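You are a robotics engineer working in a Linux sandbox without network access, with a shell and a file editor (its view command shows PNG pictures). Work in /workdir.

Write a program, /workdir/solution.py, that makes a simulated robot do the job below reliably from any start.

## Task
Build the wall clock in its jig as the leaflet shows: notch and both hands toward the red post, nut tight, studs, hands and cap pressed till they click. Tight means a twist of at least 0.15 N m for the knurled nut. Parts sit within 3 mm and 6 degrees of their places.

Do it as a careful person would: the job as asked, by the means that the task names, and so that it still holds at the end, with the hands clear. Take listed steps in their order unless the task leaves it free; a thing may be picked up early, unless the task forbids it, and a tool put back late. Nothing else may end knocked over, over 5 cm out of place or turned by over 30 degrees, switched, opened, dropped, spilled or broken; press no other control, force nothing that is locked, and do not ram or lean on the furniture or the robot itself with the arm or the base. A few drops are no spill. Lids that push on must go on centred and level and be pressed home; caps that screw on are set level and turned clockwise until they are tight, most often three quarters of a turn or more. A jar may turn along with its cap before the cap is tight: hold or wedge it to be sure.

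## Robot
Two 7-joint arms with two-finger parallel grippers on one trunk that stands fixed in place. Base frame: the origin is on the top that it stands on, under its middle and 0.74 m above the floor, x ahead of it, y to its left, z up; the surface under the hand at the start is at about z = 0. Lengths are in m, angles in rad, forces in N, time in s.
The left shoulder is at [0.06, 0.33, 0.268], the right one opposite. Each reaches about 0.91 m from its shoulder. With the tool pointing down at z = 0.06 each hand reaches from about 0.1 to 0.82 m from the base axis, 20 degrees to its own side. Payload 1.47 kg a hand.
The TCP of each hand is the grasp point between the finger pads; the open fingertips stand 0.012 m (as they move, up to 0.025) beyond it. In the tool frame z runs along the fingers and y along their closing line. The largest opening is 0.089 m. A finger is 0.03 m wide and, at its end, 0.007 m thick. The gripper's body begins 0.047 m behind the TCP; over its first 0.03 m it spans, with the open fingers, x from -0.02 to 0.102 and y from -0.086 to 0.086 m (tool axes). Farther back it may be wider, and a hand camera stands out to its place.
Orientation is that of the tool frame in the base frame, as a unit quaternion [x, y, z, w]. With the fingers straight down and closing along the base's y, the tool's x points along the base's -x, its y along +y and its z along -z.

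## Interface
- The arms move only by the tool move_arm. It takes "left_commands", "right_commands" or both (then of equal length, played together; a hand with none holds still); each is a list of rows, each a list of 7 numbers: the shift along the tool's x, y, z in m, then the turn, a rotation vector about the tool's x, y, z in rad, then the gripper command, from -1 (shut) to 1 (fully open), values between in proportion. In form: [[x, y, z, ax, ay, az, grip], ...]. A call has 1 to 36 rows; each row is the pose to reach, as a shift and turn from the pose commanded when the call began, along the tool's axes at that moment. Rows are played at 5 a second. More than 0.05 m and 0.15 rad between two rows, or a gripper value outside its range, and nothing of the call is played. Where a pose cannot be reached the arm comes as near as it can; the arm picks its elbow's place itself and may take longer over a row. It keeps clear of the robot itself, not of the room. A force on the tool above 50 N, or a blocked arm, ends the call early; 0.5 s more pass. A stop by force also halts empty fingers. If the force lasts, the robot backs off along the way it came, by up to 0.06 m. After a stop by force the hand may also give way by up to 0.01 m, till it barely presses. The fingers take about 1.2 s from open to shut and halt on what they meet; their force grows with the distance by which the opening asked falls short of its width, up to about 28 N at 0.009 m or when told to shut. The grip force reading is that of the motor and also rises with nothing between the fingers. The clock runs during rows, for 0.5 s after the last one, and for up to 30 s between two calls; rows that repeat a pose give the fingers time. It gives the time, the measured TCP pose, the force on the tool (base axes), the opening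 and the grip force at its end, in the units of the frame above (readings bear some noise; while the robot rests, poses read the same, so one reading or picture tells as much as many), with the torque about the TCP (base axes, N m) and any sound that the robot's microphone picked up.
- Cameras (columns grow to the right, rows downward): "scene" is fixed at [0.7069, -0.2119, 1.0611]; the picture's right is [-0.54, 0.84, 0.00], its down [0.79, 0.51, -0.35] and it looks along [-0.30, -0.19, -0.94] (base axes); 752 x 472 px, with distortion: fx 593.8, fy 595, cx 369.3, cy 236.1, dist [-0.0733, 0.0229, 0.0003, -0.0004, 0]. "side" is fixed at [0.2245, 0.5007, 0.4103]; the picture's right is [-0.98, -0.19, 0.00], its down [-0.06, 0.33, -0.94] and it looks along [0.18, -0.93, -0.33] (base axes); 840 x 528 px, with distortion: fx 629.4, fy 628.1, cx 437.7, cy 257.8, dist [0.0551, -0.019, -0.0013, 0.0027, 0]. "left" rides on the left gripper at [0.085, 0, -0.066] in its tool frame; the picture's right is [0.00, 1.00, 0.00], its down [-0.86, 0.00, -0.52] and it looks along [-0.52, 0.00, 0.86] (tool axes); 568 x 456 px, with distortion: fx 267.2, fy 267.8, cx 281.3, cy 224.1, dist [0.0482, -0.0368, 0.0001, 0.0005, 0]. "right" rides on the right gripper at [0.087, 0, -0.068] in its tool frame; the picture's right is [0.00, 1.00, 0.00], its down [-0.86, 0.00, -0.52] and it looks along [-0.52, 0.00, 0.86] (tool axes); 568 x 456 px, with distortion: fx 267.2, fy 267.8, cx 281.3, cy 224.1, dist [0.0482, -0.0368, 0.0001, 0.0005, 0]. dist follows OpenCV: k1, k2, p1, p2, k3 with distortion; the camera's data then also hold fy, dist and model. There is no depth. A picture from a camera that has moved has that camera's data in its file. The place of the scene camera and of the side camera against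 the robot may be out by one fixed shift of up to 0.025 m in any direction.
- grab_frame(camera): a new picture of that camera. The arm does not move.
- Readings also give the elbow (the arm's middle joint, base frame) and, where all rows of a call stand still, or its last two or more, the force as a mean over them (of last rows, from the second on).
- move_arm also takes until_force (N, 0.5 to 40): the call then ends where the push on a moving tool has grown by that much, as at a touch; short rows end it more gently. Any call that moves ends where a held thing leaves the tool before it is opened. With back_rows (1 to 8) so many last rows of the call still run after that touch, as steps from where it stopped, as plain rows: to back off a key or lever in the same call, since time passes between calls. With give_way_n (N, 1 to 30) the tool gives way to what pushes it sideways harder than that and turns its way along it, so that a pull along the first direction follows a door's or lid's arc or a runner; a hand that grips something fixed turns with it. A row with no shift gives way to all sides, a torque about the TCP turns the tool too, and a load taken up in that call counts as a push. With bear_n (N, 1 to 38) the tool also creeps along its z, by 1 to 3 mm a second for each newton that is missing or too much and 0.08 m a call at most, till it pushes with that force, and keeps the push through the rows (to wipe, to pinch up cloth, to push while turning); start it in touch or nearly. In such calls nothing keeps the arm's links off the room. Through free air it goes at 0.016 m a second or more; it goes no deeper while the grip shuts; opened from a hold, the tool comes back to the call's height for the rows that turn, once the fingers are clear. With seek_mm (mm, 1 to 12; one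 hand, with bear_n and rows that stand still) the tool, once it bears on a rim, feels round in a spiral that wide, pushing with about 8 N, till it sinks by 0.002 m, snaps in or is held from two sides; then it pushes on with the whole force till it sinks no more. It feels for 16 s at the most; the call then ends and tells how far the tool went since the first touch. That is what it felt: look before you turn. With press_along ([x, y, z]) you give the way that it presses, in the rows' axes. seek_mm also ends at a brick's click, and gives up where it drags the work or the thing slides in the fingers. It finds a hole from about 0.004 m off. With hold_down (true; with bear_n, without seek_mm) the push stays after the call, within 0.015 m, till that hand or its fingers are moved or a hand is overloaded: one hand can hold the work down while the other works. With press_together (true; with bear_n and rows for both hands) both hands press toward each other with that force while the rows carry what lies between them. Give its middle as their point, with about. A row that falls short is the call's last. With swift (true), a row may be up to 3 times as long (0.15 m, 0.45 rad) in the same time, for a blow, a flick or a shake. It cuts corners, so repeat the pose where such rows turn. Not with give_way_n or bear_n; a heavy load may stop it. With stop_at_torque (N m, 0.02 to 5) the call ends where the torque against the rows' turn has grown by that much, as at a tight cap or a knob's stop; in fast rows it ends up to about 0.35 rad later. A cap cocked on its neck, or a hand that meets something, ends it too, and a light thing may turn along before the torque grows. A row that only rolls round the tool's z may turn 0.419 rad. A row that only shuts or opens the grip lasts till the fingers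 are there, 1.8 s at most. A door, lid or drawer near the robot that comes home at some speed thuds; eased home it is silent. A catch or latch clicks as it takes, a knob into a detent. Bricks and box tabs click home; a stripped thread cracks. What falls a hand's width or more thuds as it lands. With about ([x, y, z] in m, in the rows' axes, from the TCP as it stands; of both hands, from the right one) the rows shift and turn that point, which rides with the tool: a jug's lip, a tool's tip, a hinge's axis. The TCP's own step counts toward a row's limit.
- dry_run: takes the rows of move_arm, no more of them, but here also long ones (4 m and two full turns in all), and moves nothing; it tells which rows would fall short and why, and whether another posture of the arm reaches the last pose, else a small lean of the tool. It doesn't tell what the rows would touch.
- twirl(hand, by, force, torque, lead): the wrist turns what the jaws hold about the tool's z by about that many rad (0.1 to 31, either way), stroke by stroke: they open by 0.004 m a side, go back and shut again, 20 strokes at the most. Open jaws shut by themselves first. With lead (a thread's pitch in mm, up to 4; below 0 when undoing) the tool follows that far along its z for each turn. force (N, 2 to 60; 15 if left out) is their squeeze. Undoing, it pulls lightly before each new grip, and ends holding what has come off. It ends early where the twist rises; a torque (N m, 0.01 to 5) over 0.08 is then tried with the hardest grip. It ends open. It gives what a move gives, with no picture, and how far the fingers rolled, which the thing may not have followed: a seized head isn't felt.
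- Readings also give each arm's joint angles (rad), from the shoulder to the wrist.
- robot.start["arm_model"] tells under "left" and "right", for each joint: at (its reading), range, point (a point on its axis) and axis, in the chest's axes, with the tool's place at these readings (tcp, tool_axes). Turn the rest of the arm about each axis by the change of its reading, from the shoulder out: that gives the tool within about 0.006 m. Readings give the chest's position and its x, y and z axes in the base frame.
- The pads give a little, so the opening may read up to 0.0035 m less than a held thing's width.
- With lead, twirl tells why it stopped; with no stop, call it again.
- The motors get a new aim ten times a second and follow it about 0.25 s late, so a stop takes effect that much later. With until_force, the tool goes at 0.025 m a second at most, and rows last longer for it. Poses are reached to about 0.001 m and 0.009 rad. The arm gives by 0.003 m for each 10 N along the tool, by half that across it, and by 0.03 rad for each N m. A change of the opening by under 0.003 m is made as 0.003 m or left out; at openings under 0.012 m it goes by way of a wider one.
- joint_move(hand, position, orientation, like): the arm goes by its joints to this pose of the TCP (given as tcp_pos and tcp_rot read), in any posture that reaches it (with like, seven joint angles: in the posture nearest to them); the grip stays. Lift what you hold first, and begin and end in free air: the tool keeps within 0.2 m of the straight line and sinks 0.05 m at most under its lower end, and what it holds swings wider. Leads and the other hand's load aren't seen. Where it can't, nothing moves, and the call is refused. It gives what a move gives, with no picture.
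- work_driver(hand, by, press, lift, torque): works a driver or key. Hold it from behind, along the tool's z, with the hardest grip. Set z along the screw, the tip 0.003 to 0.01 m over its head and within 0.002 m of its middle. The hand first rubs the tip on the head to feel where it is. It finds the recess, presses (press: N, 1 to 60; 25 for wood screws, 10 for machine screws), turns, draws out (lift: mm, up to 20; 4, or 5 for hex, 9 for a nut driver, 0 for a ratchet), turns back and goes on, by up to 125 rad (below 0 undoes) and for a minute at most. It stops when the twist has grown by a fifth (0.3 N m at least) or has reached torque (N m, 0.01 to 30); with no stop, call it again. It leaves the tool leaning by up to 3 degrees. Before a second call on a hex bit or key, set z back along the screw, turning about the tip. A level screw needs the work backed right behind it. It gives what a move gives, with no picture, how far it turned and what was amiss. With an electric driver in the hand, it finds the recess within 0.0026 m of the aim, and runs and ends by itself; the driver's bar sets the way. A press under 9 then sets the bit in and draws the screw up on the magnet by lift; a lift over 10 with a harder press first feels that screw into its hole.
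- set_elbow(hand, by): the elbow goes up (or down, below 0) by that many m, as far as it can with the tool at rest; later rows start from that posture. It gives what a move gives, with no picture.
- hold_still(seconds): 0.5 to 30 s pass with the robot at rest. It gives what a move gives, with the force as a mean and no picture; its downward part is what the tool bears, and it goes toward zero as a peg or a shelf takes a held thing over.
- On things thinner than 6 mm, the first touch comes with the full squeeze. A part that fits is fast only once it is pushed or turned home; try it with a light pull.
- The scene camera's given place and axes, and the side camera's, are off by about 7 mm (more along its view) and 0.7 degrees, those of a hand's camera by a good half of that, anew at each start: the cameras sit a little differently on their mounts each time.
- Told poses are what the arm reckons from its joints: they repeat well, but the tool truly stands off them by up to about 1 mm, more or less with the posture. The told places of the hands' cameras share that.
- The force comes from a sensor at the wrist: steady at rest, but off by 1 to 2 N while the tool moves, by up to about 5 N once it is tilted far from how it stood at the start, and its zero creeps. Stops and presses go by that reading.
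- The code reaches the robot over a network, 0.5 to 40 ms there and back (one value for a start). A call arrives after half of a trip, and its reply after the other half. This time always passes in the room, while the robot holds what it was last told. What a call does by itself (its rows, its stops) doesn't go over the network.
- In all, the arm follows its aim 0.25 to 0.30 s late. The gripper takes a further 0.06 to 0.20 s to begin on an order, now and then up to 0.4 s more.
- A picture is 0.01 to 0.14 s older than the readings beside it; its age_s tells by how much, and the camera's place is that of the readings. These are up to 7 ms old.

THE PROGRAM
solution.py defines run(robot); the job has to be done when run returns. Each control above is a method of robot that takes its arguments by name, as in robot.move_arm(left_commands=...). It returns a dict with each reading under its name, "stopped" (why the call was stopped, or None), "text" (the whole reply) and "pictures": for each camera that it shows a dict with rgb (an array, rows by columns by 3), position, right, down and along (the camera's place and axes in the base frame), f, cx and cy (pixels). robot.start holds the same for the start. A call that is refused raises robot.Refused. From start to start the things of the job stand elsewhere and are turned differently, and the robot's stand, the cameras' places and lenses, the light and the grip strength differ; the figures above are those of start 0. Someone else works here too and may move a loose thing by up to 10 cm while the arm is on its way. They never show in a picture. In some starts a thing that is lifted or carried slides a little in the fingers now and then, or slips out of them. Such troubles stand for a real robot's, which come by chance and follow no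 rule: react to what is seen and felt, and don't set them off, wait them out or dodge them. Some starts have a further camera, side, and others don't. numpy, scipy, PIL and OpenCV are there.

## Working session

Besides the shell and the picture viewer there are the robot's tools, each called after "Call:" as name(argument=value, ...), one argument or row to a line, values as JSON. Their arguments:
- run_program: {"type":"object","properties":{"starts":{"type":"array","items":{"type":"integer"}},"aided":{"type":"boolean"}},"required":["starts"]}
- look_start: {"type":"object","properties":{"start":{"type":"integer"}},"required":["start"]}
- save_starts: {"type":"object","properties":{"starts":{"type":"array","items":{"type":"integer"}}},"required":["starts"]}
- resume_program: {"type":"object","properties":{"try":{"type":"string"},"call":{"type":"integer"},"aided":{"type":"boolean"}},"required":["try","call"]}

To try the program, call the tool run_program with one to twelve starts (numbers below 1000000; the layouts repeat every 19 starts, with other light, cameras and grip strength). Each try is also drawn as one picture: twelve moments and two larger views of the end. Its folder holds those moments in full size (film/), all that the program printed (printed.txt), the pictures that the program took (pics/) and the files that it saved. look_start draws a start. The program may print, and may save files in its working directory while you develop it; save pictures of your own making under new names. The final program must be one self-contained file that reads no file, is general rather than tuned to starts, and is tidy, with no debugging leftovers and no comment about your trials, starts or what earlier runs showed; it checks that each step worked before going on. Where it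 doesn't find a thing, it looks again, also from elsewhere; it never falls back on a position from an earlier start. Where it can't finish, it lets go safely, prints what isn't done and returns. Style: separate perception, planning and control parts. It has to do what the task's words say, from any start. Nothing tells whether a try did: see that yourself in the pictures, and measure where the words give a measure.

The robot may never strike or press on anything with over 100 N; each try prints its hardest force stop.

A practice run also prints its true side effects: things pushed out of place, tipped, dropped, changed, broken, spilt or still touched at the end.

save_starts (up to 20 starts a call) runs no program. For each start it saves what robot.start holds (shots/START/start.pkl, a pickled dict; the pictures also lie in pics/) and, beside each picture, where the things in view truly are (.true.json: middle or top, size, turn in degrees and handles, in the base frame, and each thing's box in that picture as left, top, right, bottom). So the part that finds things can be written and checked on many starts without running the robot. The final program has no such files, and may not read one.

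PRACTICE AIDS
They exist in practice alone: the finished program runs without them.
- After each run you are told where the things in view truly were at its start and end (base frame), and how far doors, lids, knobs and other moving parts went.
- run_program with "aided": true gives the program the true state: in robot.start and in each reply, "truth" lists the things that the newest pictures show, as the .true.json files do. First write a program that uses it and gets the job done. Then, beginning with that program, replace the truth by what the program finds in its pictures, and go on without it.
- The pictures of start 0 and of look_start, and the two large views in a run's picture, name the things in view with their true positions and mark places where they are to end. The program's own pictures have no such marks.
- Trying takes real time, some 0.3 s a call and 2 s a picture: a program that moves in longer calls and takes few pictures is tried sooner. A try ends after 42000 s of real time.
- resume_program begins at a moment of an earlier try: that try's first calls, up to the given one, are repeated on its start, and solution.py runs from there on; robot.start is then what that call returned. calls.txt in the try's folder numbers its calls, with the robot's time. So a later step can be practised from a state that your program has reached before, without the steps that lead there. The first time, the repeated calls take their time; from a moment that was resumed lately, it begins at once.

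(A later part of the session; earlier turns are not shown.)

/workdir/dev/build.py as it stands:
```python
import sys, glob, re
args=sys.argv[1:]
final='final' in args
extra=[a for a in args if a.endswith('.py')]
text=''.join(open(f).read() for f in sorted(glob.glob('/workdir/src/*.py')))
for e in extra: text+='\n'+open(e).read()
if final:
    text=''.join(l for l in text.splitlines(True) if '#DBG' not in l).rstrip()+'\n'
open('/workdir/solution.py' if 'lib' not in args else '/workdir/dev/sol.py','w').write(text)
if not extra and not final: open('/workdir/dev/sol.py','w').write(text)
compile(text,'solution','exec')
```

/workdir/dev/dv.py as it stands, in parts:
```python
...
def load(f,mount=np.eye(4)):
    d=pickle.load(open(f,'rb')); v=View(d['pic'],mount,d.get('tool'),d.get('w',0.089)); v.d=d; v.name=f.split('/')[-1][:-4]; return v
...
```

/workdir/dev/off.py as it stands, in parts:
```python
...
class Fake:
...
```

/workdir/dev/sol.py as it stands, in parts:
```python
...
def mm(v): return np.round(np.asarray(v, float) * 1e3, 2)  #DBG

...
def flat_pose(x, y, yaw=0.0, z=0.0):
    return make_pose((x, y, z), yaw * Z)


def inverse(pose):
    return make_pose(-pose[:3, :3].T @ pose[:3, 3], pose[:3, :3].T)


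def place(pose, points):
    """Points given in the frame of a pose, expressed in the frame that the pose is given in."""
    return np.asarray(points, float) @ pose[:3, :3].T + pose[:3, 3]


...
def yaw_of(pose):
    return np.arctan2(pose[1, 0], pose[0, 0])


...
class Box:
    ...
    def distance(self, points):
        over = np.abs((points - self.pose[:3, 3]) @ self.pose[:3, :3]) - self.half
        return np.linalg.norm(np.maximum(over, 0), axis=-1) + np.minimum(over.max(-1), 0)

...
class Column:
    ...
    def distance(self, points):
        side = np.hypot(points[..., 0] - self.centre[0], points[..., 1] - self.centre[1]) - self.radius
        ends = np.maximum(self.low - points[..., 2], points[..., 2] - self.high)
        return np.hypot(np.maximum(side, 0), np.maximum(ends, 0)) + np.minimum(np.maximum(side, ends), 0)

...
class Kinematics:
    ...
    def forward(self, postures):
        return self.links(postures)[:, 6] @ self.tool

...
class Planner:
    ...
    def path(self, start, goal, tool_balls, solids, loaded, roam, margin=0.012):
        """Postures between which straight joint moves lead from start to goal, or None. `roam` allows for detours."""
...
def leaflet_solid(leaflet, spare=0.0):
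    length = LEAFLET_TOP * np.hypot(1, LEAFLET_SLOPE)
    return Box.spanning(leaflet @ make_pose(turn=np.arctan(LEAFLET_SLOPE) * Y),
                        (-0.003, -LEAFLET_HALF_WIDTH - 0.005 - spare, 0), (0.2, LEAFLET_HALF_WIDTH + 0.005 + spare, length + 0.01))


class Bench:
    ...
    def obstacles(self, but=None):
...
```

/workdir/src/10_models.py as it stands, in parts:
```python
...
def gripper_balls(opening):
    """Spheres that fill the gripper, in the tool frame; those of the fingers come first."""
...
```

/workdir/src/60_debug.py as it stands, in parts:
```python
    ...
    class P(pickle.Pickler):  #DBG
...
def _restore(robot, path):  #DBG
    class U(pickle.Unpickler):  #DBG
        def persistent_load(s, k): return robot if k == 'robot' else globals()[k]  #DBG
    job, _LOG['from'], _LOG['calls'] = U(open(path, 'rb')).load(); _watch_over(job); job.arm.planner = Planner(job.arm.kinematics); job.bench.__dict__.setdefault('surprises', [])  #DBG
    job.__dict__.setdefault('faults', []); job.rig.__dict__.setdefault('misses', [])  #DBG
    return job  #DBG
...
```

```bash
cd /workdir; sed -n '/^class Kinematics/,$p' src/30_planning.py
```

```text
class Kinematics:
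    """Forward and inverse kinematics of one arm, for many postures at a time."""

    def __init__(self, start, side):
        model = start["arm_model"][side]
        chest = make_pose(start["chest position"], np.array(start["chest axes"], float).T)
        self.reference = np.array(model["at"], float)
        self.limits = np.array(model["range"], float)
        self.points = place(chest, model["point"])
        self.axes = unit(np.array(model["axis"], float) @ chest[:3, :3].T)
        self.shoulder = self.points[0]
        self.tool = chest @ make_pose(model["tcp"], Rotation.from_matrix(np.array(model["tool_axes"]).T).as_matrix())
        self.cross = np.cross(self.axes[:, None], -np.eye(3))
        elbow, wrist = self.points[3], self.points[5]
        forearm = self.axes[4] * ((elbow - wrist) @ self.axes[4])
        self.link_balls = [(2, self.shoulder + share * (self.points[2] - self.shoulder), 0.075) for share in (0.4, 0.7)]
        self.link_balls += [(3, elbow, 0.105), (3, wrist + 0.85 * forearm, 0.075)]
        self.link_balls += [(4, wrist + share * forearm, 0.06) for share in (0.6, 0.4, 0.2)]
        self.link_balls += [(5, wrist + share * self.axes[5], 0.048) for share in (-0.04, 0.0, 0.04)]

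    def links(self, postures):
        """How each link has moved away from the reference posture: (n, 7, 4, 4)."""
        angles = (np.atleast_2d(postures) - self.reference)[..., None, None]
        steps = np.tile(np.eye(4), (len(angles), 7, 1, 1))
        steps[..., :3, :3] += np.sin(angles) * self.cross + (1 - np.cos(angles)) * (self.cross @ self.cross)
        steps[..., :3, 3] = self.points - np.einsum("njab,jb->nja", steps[..., :3, :3], self.points)
        for joint in range(1, 7):
            steps[:, joint] = steps[:, joint - 1] @ steps[:, joint]
        return steps

    def forward(self, postures):
        return self.links(postures)[:, 6] @ self.tool

    def balls(self, postures, tool_balls):
        """Centres (n, m, 3) and radii (m) of the spheres that fill the arm's links and then the tool."""
        links = self.links(postures)
        tools = links[:, 6] @ self.tool
        on_links = np.stack([links[:, j, :3, :3] @ point + links[:, j, :3, 3] for j, point, _ in self.link_balls], 1)
        on_tool = np.einsum("nab,mb->nma", tools[:, :3, :3], tool_balls[:, :3]) + tools[:, None, :3, 3]
        return np.concatenate([on_links, on_tool], 1), np.r_[[r for _, _, r in self.link_balls], tool_balls[:, 3]]

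    def jacobian(self, links, tips):
        """How the joints move and turn the tool's tip; turns count as the way of a point 0.25 m out."""
        axes = np.einsum("njab,jb->nja", links[..., :3, :3], self.axes)
        points = np.einsum("njab,jb->nja", links[..., :3, :3], self.points) + links[..., :3, 3]
        return np.concatenate([np.cross(axes, tips[:, None] - points), 0.25 * axes], 2).transpose(0, 2, 1)

    def compliance(self, posture):
        """The matrix that tells how far the TCP shifts and turns under a force and a torque."""
        jacobian = self.jacobian(self.links(posture), self.forward(posture)[:, :3, 3])[0] * np.repeat([1, 4], 3)[:, None]
        return 1.35e-3 * jacobian @ jacobian.T + np.diag(np.repeat([2.2e-4, 0.03], 3))

    def solve(self, targets, seeds, steps=45, settle=0.12):
        """Postures for the target poses, from one seed each, and whether they reach them."""
        postures = np.array(seeds, float)
        low, high = self.limits.T
        for step in range(steps):
            links = self.links(postures)
            tools = links[:, 6] @ self.tool
            error = np.c_[targets[:, :3, 3] - tools[:, :3, 3],
                          0.25 * turn_of(targets[:, :3, :3] @ tools[:, :3, :3].transpose(0, 2, 1))]
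            jacobian = self.jacobian(links, tools[:, :3, 3])
            wish = np.maximum(low + 0.45 - postures, 0) - np.maximum(postures - high + 0.45, 0)
            wish[:, 2] -= settle * (postures[:, 2] - seeds[:, 2])
            wish *= step < steps - 8
            rest = error - np.einsum("nij,nj->ni", jacobian, wish)
            weights = np.linalg.solve(jacobian @ jacobian.transpose(0, 2, 1) + 2e-4 * np.eye(6), rest[..., None])
            change = wish + (jacobian.transpose(0, 2, 1) @ weights)[..., 0]
            change /= np.maximum(1, np.abs(change).max(1, keepdims=True) / 0.4)
            postures = np.clip(postures + change, low + 0.08, high - 0.08)
        return postures, np.linalg.norm(error, axis=1) < 5e-4

    def seeds(self, target):
        """Elbow-up postures that face the target, with the wrist set in various ways."""
        wrist = place(target, (0, 0, -0.25)) - self.shoulder
        facing = np.arctan2(wrist[1], wrist[0]) * np.sign(self.axes[0, 2])
        wrists = [(0.0, 1.2)] if target[2, 2] < -0.8 else [(0.0, 1.2), (0.0, -0.6), (1.5, 1.2), (-1.5, 1.2)]
        shapes = [(0.0, 0.1, swivel, 2.0, roll, pitch) for swivel in (0.0, -0.7, 0.7) for roll, pitch in wrists]
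        if np.hypot(*wrist[:2]) < 0.3:  # close in, the hand hangs under the forearm
            shapes += [(-side * 1.2 * swivel, -0.4, side * swivel, 2.7, -side * (3.1 - swivel), -0.7)
                       for side in (-1, 1) for swivel in (0.4, 0.8)]
        return np.array([(facing + shape[0], *shape[1:], spin) for shape in shapes for spin in (-2.0, 0.0, 2.0)])


class Planner:
    """Finds postures and joint paths that keep the arm, the gripper and its load clear of the room."""

    LINK_MARGIN = 0.012

    def __init__(self, kinematics):
        self.kinematics = kinematics
        shoulder = kinematics.shoulder
        self.own_base = [Column(shoulder, 0.068, 0, 0.17), Ball(shoulder, 0.105)]
        self.no_hand_zone = [Column(shoulder, 0.072, 0, 0.17), Column(shoulder, 0.089, 0.05, 0.17), Ball(shoulder, 0.137)]

    def gaps(self, postures, tool_balls, solids):
        """In each posture, the gap between each sphere and the solids, and last the least gap to the arm's own base."""
        centres, radii = self.kinematics.balls(postures, tool_balls)
        hand = len(self.kinematics.link_balls)
        radii[:hand] += self.LINK_MARGIN
        own = np.c_[distance_to(self.own_base, centres[:, 5:hand]), distance_to(self.no_hand_zone, centres[:, hand:])]
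        return np.c_[distance_to(solids, centres) - radii, (own - radii[5:]).min(1)]

    def strain(self, postures):
        """How awkward postures are: elbow swung out, joints near their limits, arm stretched."""
        low, high = self.kinematics.limits.T
        room = np.minimum(postures - low, high - postures)
        return (0.6 * postures[:, 2] ** 2 + 12 * (np.maximum(0.45 - room, 0) ** 2).sum(1)
                + 6 * np.maximum(0.75 - postures[:, 3], 0) ** 2)

    def postures(self, chains, tool_balls, solids, near, margin=0.0, travel_cost=0.03):
        """For each chain of poses that the arm is to pass in one sweep: (cost, postures), or (inf, None)."""
        chains = np.array(chains)
        seeds = [self.kinematics.seeds(chain[0]) for chain in chains]
        owner = np.repeat(np.arange(len(chains)), [len(group) for group in seeds])
        postures, cost, found = np.concatenate(seeds), np.zeros(len(owner)), []
        for stage in range(chains.shape[1]):
            before = postures
            postures, good = self.kinematics.solve(chains[owner, stage], before, steps=20 if stage else 45)
            if stage:
                good &= np.abs(postures - before).max(1) < 1.0
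            if good.any():
                good[good] = self.gaps(postures[good], tool_balls, solids).min(1) > margin
            found = [earlier[good] for earlier in found + [postures]]
            owner, postures = owner[good], postures[good]
            cost = np.maximum(cost[good], self.strain(postures))
            if not len(owner):
                return [(np.inf, None)] * len(chains)
        cost += travel_cost * np.abs(found[0] - near).sum(1)
        best = [(np.inf, None)] * len(chains)
        for index in np.argsort(-cost):
            best[owner[index]] = (cost[index], [stage[index] for stage in found])
        return best

    def path(self, start, goal, tool_balls, solids, loaded, roam, margin=0.012):
        """Postures between which straight joint moves lead from start to goal, or None. `roam` allows for detours."""
        ceiling = max(self.kinematics.forward([start, goal])[:, 2, 3].max() + 0.1, 0.55)
        gaps = self.gaps(np.array([start, goal]), tool_balls, solids) - 0.001
        at_start, at_goal = np.minimum(gaps, np.maximum(gaps.min(1, keepdims=True), 0))

        def free(first, last):
            line = np.linspace(first, last, int(np.abs(last - first).max() / 0.035) + 2)
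            needed = np.minimum(margin, np.minimum(at_start + 0.02 * np.abs(line - start).max(1, keepdims=True),
                                                   at_goal + 0.02 * np.abs(line - goal).max(1, keepdims=True)))
            return (self.kinematics.forward(line[::3])[:, 2, 3].max() < ceiling
                    and bool(np.all(self.gaps(line, tool_balls, solids) > needed)))

        route = self.low_path(start, goal, free) if loaded else None
        if route is not None:
            return route
        if free(start, goal):
            return [start, goal]
        for rise in (0.04, 0.1, 0.18, 0.28):
            ends = np.array([start, goal])
            above, reached = self.kinematics.solve(make_pose(rise * Z) @ self.kinematics.forward(ends), ends)
            route = [start, *above[reached], goal]
            if all(free(*leg) for leg in zip(route, route[1:])):
                return self.shorten(route, free)
        return self.explore(start, goal, free) if roam else None

    def low_path(self, start, goal, free):
        """A route on which the TCP goes nearly straight and no higher than it must, as suits carrying, or None."""
        line = np.linspace(start, goal, int(np.abs(goal - start)[:6].max() / 0.5) + 4)
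        tools = self.kinematics.forward(line)
        first, last = tools[[0, -1], :3, 3]
        for height in max(first[2], last[2]) + np.array([0.0, 0.025, 0.05, 0.09]):
            def low_and_free(*leg):
                points = self.kinematics.forward(np.linspace(*leg, 7))[:, :3, 3]
                bulge = np.linalg.norm((points - np.linspace(points[0], points[-1], 7))[:, :2], axis=1).max()
                return points[:, 2].max() < height + 0.025 and bulge < 0.06 and free(*leg)

            shares = np.linspace(0, 1, len(line) - 2)[:, None]
            tools[1:-1, :3, 3] = (first + shares * (last - first)) * (1, 1, 0) + height * Z
            postures, reached = self.kinematics.solve(tools[1:-1], line[1:-1])
            route = [start, *postures[reached], goal]
            if all(np.abs(leg[1] - leg[0])[:6].max() < 1.2 and low_and_free(*leg) for leg in zip(route, route[1:])):
                return self.shorten(route, low_and_free)
        return None

    def explore(self, start, goal, free):
        """Grows a random tree from either end until the two meet."""
        random = np.random.default_rng(0)
        low, high = self.kinematics.limits.T
        low = np.maximum(low + 0.1, np.minimum(start, goal) - 0.9)
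        high = np.minimum(high - 0.1, np.maximum(start, goal) + 0.9)
        trees = [[[start]], [[goal]]]
        for attempt in range(700):
            mine, other = trees[attempt % 2], trees[1 - attempt % 2]
            aim = random.uniform(low, high)
            branch = min(mine, key=lambda route: np.linalg.norm(route[-1] - aim))
            node = branch[-1] + (aim - branch[-1]) * min(1, random.uniform(0.2, 1.0) / np.linalg.norm(aim - branch[-1]))
            if not free(branch[-1], node):
                continue
            mine.append(branch + [node])
            partner = min(other, key=lambda route: np.linalg.norm(route[-1] - node))
            if free(node, partner[-1]):
                route = mine[-1] + partner[::-1]
                return self.shorten(route[::-1] if attempt % 2 else route, free)
        return None

    @staticmethod
    def shorten(route, free):
        short, index = [route[0]], 0
        while index < len(route) - 1:
            index = next(ahead for ahead in range(len(route) - 1, index, -1)
                         if ahead == index + 1 or free(route[index], route[ahead]))
            short.append(route[index])
        return short
```

```bash
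cd /workdir; n=$(grep -n leant runs/041_start9/log.txt | head -1 | cut -d: -f1); sed -n "$((n-5)),$((n+5))p" runs/041_start9/log.txt | sed -E 's/ +/ /g' | cut -c1-250; echo; n=$(grep -n leant runs/041_start8/log.txt | head -1 | cut -d: -f1); sed -n "$((n+7)),$((n+14))p" runs/041_start8/log.txt | sed -E 's/ +/ /g' | cut -c1-200;  grep "stopped" runs/041_start8/log.txt | grep -v touch | head -5 | sed -E 's/ +/ /g' | cut -c1-330; ls runs/041_start8/film; grep -c . runs/041_start8/calls.txt; grep -B1 "LINK CLOSE -" runs/0[34]*/log.txt | sed -E 's/ +/ /g' | cut -c1-150 | grep LINK | awk '{k=$1; sub(/:.*/,"",k); if(k!=p)print; p=k}'
```

```text
[733 1095 1154] move_arm p [374.7 563.1 61.2] F [-0.1 0.2 -0.5] w 11.5 
[734 1096 1155] move_arm p [374.7 563.7 85.3] F [-0.3 0. -0.2] w 11.5 
[735 1097 1156] hold_still {'seconds': 0.5} p [374.9 563.8 85.2] F [-0.3 -0.3 -0.2] w 11.5 
[736 1097 1156] TRUTH hour stud minus expected: tool [1.5 0.3 0.2] jig [-1.2 -0.8 -0.2] yaw -24 tilt 92 92 [0.058, 0.072]
[737 1099 1159] joint_move p [398.1 471.3 134.7] F [-0.3 0.3 -0.2] w 11.5 
[738 1101 1161] joint_move p [445.1 286.2 110. ] F [ 0.4 0.7 -0.6] w 11.5 the left wrist leant on something, up to 28 N
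[740 1102 1162] hold_still {'seconds': 0.5} p [445.1 286.3 109.9] F [ 0.2 0.6 -0.5] w 11.5 
[741 1102 1162] dial [ 0.93 0.09 71.62] [ 0.0012 0.0343 -0.0382] 0.9566929133858267
[741 1102 1162] TRUTH hour stud minus expected: tool [1. 0.5 0.2] jig [0.2 0.5 1. ] yaw 101 tilt 1 0 [0.089, 0.105]
[742 1103 1163] move_arm p [443.2 316.5 105. ] F [ 0.1 0.4 -0.7] w 11.5 
[743 1104 1164] move_arm p [444.8 314.7 96.6] F [ 0.1 0.1 -0.6] w 11.5 

[429 722 925] joint_move p [ 533.6 -433.1 170.2] F [-0.1 1. -0.4] w 20.1 stops so far: 1
[430 723 926] joint_move p [ 531.8 -458.6 173.1] F [-0.1 0.3 -1.2] w 20.1 stops so far: 1
[431 724 926] joint_move p [ 569.4 -478.4 247.8] F [-0.3 1. -0.1] w 20.1 stops so far: 1
[432 725 927] joint_move p [ 570. -478. 148.5] F [ 0. 0.6 -0.4] w 20.1 stops so far: 1
[433 726 927] hold_still {'seconds': 0.5} p [ 569.7 -478. 148.3] F [ 0.1 0.3 -0.1] w 20.1 stops so far: 1
[434 726 928] stud 1 [ 0.36 -0.01 1.64] 0.02803432371705232
[434 726 928] TRUTH hour stud minus expected: tool [ 0.4 1. -0.1] jig [-1.1 -0.2 -0. ] yaw 39 tilt 0 0 [0.067, 0.083]
[435 728 929] move_arm p [ 569.7 -477.9 148.3] F [ 0. 0.6 -0.1] w 23.9 stops so far: 1
[78 127 187] move_arm {'until_force': 2.5} p [ 455.7 -277.7 25.2] OFF [-0.02 0.16 -2.12] 0.002 F [-0.3 -0.1 0.8] w 20.1 stopped in row 10 (right hand): the force on the tool changed by as much as was asked; the commanded pose now lies on the row's line, as far along as the tool got
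[87 140 204] move_arm {'until_force': 2.5} p [ 467.2 -199.4 26.7] OFF [-0.37 -0.1 -3.18] 0.002 F [-0.2 -0.1 0.3] w 12.2 stopped in row 11 (right hand): the force on the tool changed by as much as was asked; the commanded pose now lies on the row's line, as far along as the tool got
[121 183 251] move_arm {'until_force': 2.5} p [ 483.6 -408.1 89.7] OFF [ 0.28 -0.05 -8.45] 0.005 F [-0.2 0.1 0.2] w 20.1 stopped in row 30 (right hand): the force on the tool changed by as much as was asked; the commanded pose now lies on the row's line, as far along as the tool got
[256 331 380] move_arm {'until_force': 1.5} p [ 538.5 -294.7 108.6] OFF [ 0.82 42.62 -0.17] 0.005 F [-0.5 -0.2 -2.1] w 6.1 stopped in row 5 (right hand): the force on the tool changed by as much as was asked; the commanded pose now lies on the row's line, as far along as the tool got
[260 334 385] move_arm {'until_force': 1.5} p [ 538.3 -294.9 108.5] OFF [ 0.66 41.62 -0.14] 0.004 F [-0.3 0.2 -1.1] w 6.1 stopped in row 5 (right hand): the force on the tool changed by as much as was asked; the commanded pose now lies on the row's line, as far along as the tool got
00_0s.png
01_57s.png
02_152s.png
03_222s.png
04_327s.png
05_457s.png
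06_769s.png
07_949s.png
08_1167s.png
09_1435s.png
10_1959s.png
11_2109s.png
1468
runs/034_start19/log.txt:[407 681 783] LINK CLOSE -7.68 solid 5 ball 2 [ 1.267 -0.766 -1.283 2.702 2.206 -0.963 -1.531]
runs/035_start27/log.txt:[112 165 195] LINK CLOSE -12.16 solid 5 ball 2 [ 1.176 -0.572 -0.492 2.929 -0.375 0.768 1.838]
runs/036_start31/log.txt:[129 189 262] LINK CLOSE -12.27 solid 5 ball 2 [ 0.618 -0.531 -0.002 2.752 -0.002 0.92 1.19 ]
runs/040_start33/log.txt:[525 888 1072] LINK CLOSE -0.13 solid 3 ball 9 [ 1.105 0.778 0.145 2.351 2.662 -1.11 0.094]
runs/041_start8/log.txt:[111 166 229] LINK CLOSE -12.18 solid 5 ball 2 [ 1.175 -0.574 -0.485 2.932 -0.377 0.764 1.845]
```

```bash
cd /workdir; python3 dev/build.py lib; grep -E "STEP (9|10|11|12)|leaflet" runs/041_start9/log.txt; cat > dev/t58.py <<'EOF'
from off import *
job=sol._restore(Fake(9),'/workdir/runs/041_start9/state_09.pk'); b=job.bench; K=job.arm.kinematics; P=job.arm.planner
a,c=[pickle.load(open(glob.glob('/workdir/runs/041_start9/%04d_*.pkl'%n)[0],'rb')) for n in (736,741)]
print(a['q'],c['q']); print('leaflet est',mm(b.leaflet[:3,3]),np.degrees(yaw_of(b.leaflet)))
true=flat_pose(.64,.091,np.radians(-135+90))@flat_pose(-.0935,0); print('true',mm(true[:3,3]), mm(place(inverse(b.leaflet),true[:3,3])))
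balls=gripper_balls(.0115)
route=P.path(a['q'],c['q'],balls,b.obstacles(),True,False)
for q in route: print(q.round(2),mm(K.forward(q)[0,:3,3]))
for q0,q1 in zip(route,route[1:]):
    line=np.linspace(q0,q1,11); ce,r=K.balls(line,balls)
    g=leaflet_solid(b.leaflet).distance(ce)-r; g2=leaflet_solid(true).distance(ce)-r
    print(mm(g.min(1)).round(),g.argmin(1)); print(mm(g2.min(1)).round()); print(mm(place(inverse(b.leaflet),ce[np.arange(11),g.argmin(1)])).round()[::2].tolist())
EOF
cd dev; python3 t58.py; grep -n "LEAFLET_" ../src/10_models.py; sed -n '/^def gripper_balls/,/^def /p' ../src/*.py | head -40
```

```text
[50 71 77] leaflet [ 219.61 -113.      0.  ] 0.8377581120943953
[713 1070 1138] STEP 9 hour stud 1
[806 1192 1362] STEP 10 hour stud 2
[918 1351 1557] STEP 11 hour stud 3
[1038 1509 1772] STEP 12 hour stud 4
[-0.552 -0.005 -0.087  2.508  0.     0.642  2.503] [ 0.867  0.812 -0.23   1.866 -0.817  1.829  2.677]
leaflet est [573.94 157.52   0.  ] -44.99404430488454
true [573.89 157.11   0.  ] [ 0.25 -0.33 -0.  ]
[-0.55 -0.   -0.09  2.51  0.    0.64  2.5 ] [375.   564.44  85.5 ]
[-0.03  0.17 -0.15  2.14 -0.35  1.35  2.46] [398.3  472.07 134.61]
[ 0.69  0.65 -0.2   1.76 -0.58  1.83  2.55] [444.91 287.32 134.61]
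[ 0.87  0.81 -0.23  1.87 -0.82  1.83  2.68] [444.91 287.32 109.61]
[400. 388. 378. 369. 356. 344. 334. 324. 316. 310. 303.] [69 69 69 96 96 96 96 96 96 96 97]
[400. 388. 378. 369. 356. 344. 334. 325. 317. 310. 303.]
[[-391.0, 118.0, 133.0], [-367.0, 105.0, 135.0], [-327.0, 151.0, 174.0], [-301.0, 138.0, 175.0], [-279.0, 124.0, 180.0], [-246.0, 115.0, 206.0]]
[303. 280. 248. 217. 186. 157. 129. 102.  77.  54.  33.] [ 97  97 104 104 104 104 104 104 104 104 104]
[303. 280. 248. 217. 186. 157. 129. 102.  77.  54.  33.]
[[-246.0, 115.0, 206.0], [-147.0, 115.0, 315.0], [-90.0, 78.0, 289.0], [-39.0, 31.0, 263.0], [5.0, -25.0, 236.0], [39.0, -88.0, 208.0]]
[33. 29. 24. 20. 17. 14. 11.  9.  7.  5.  4.] [104 104 104 104 104 104 104 104 104 104 104]
[33. 29. 24. 21. 17. 14. 11.  9.  7.  5.  4.]
[[39.0, -88.0, 208.0], [35.0, -104.0, 185.0], [30.0, -119.0, 162.0], [24.0, -134.0, 141.0], [16.0, -148.0, 120.0], [7.0, -162.0, 99.0]]
24:LEAFLET_HALF_WIDTH, LEAFLET_TOP, LEAFLET_SLOPE = 0.21, 0.265, 0.62  # its frame lies under its lower edge
def gripper_balls(opening):
    """Spheres that fill the gripper, in the tool frame; those of the fingers come first."""
    tip, half = fingertip(opening), opening / 2
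    rows = []
    for side, (back, radius) in itertools.product((-1, 1), ((0.003, 0.0035), (0.009, 0.0035), (0.018, 0.006),
                                                           (0.027, 0.006), (0.036, 0.006), (0.045, 0.008))):
        rows += [(x, side * (half + radius), tip - back, radius)
                 for x in np.linspace(-1, 1, 6 if radius < 0.005 else 4) * (FINGER_HALF_WIDTH - 0.85 * radius)]
    joint, knuckle = np.array([half + 0.01, tip - 0.055]), np.array([0.043 + 0.362 * opening, -0.043 - 0.36 * opening])
    for side, x, share in itertools.product((-1, 1), (-0.006, 0.006), np.linspace(0, 1, 4)):
        y, z = joint + share * (knuckle - joint)
        rows.append((x, side * y, z, 0.01))
    rows += [(x, y, -0.063, 0.013) for x in (-0.01, 0.01) for y in (-0.036, -0.012, 0.012, 0.036)]
    rows += [(0, y, z, 0.028) for y in (-0.021, 0.021) for z in (-0.085, -0.11, -0.135)]
    rows += [(-0.043, y, z, 0.012) for y in (-0.007, 0.007) for z in (-0.093, -0.117)]
    rows += [(0.087, 0, -0.087, 0.023), (0.058, 0, -0.112, 0.012)]
    rows += [(0, 0, z, 0.04) for z in (-0.17, -0.21, -0.25)]
    return np.array(rows)


def jig_solids(jig):
```

```bash
cd /workdir && wc -l src/*.py
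```

```text
   178 src/00_head.py
   205 src/10_models.py
   341 src/20_perception.py
   198 src/22_silhouettes.py
   243 src/24_search.py
   214 src/30_planning.py
   181 src/32_bench.py
   253 src/34_grasps.py
   188 src/40_control.py
   252 src/45_rig.py
   277 src/47_scout.py
   576 src/50_job.py
    43 src/60_debug.py
  3149 total
```

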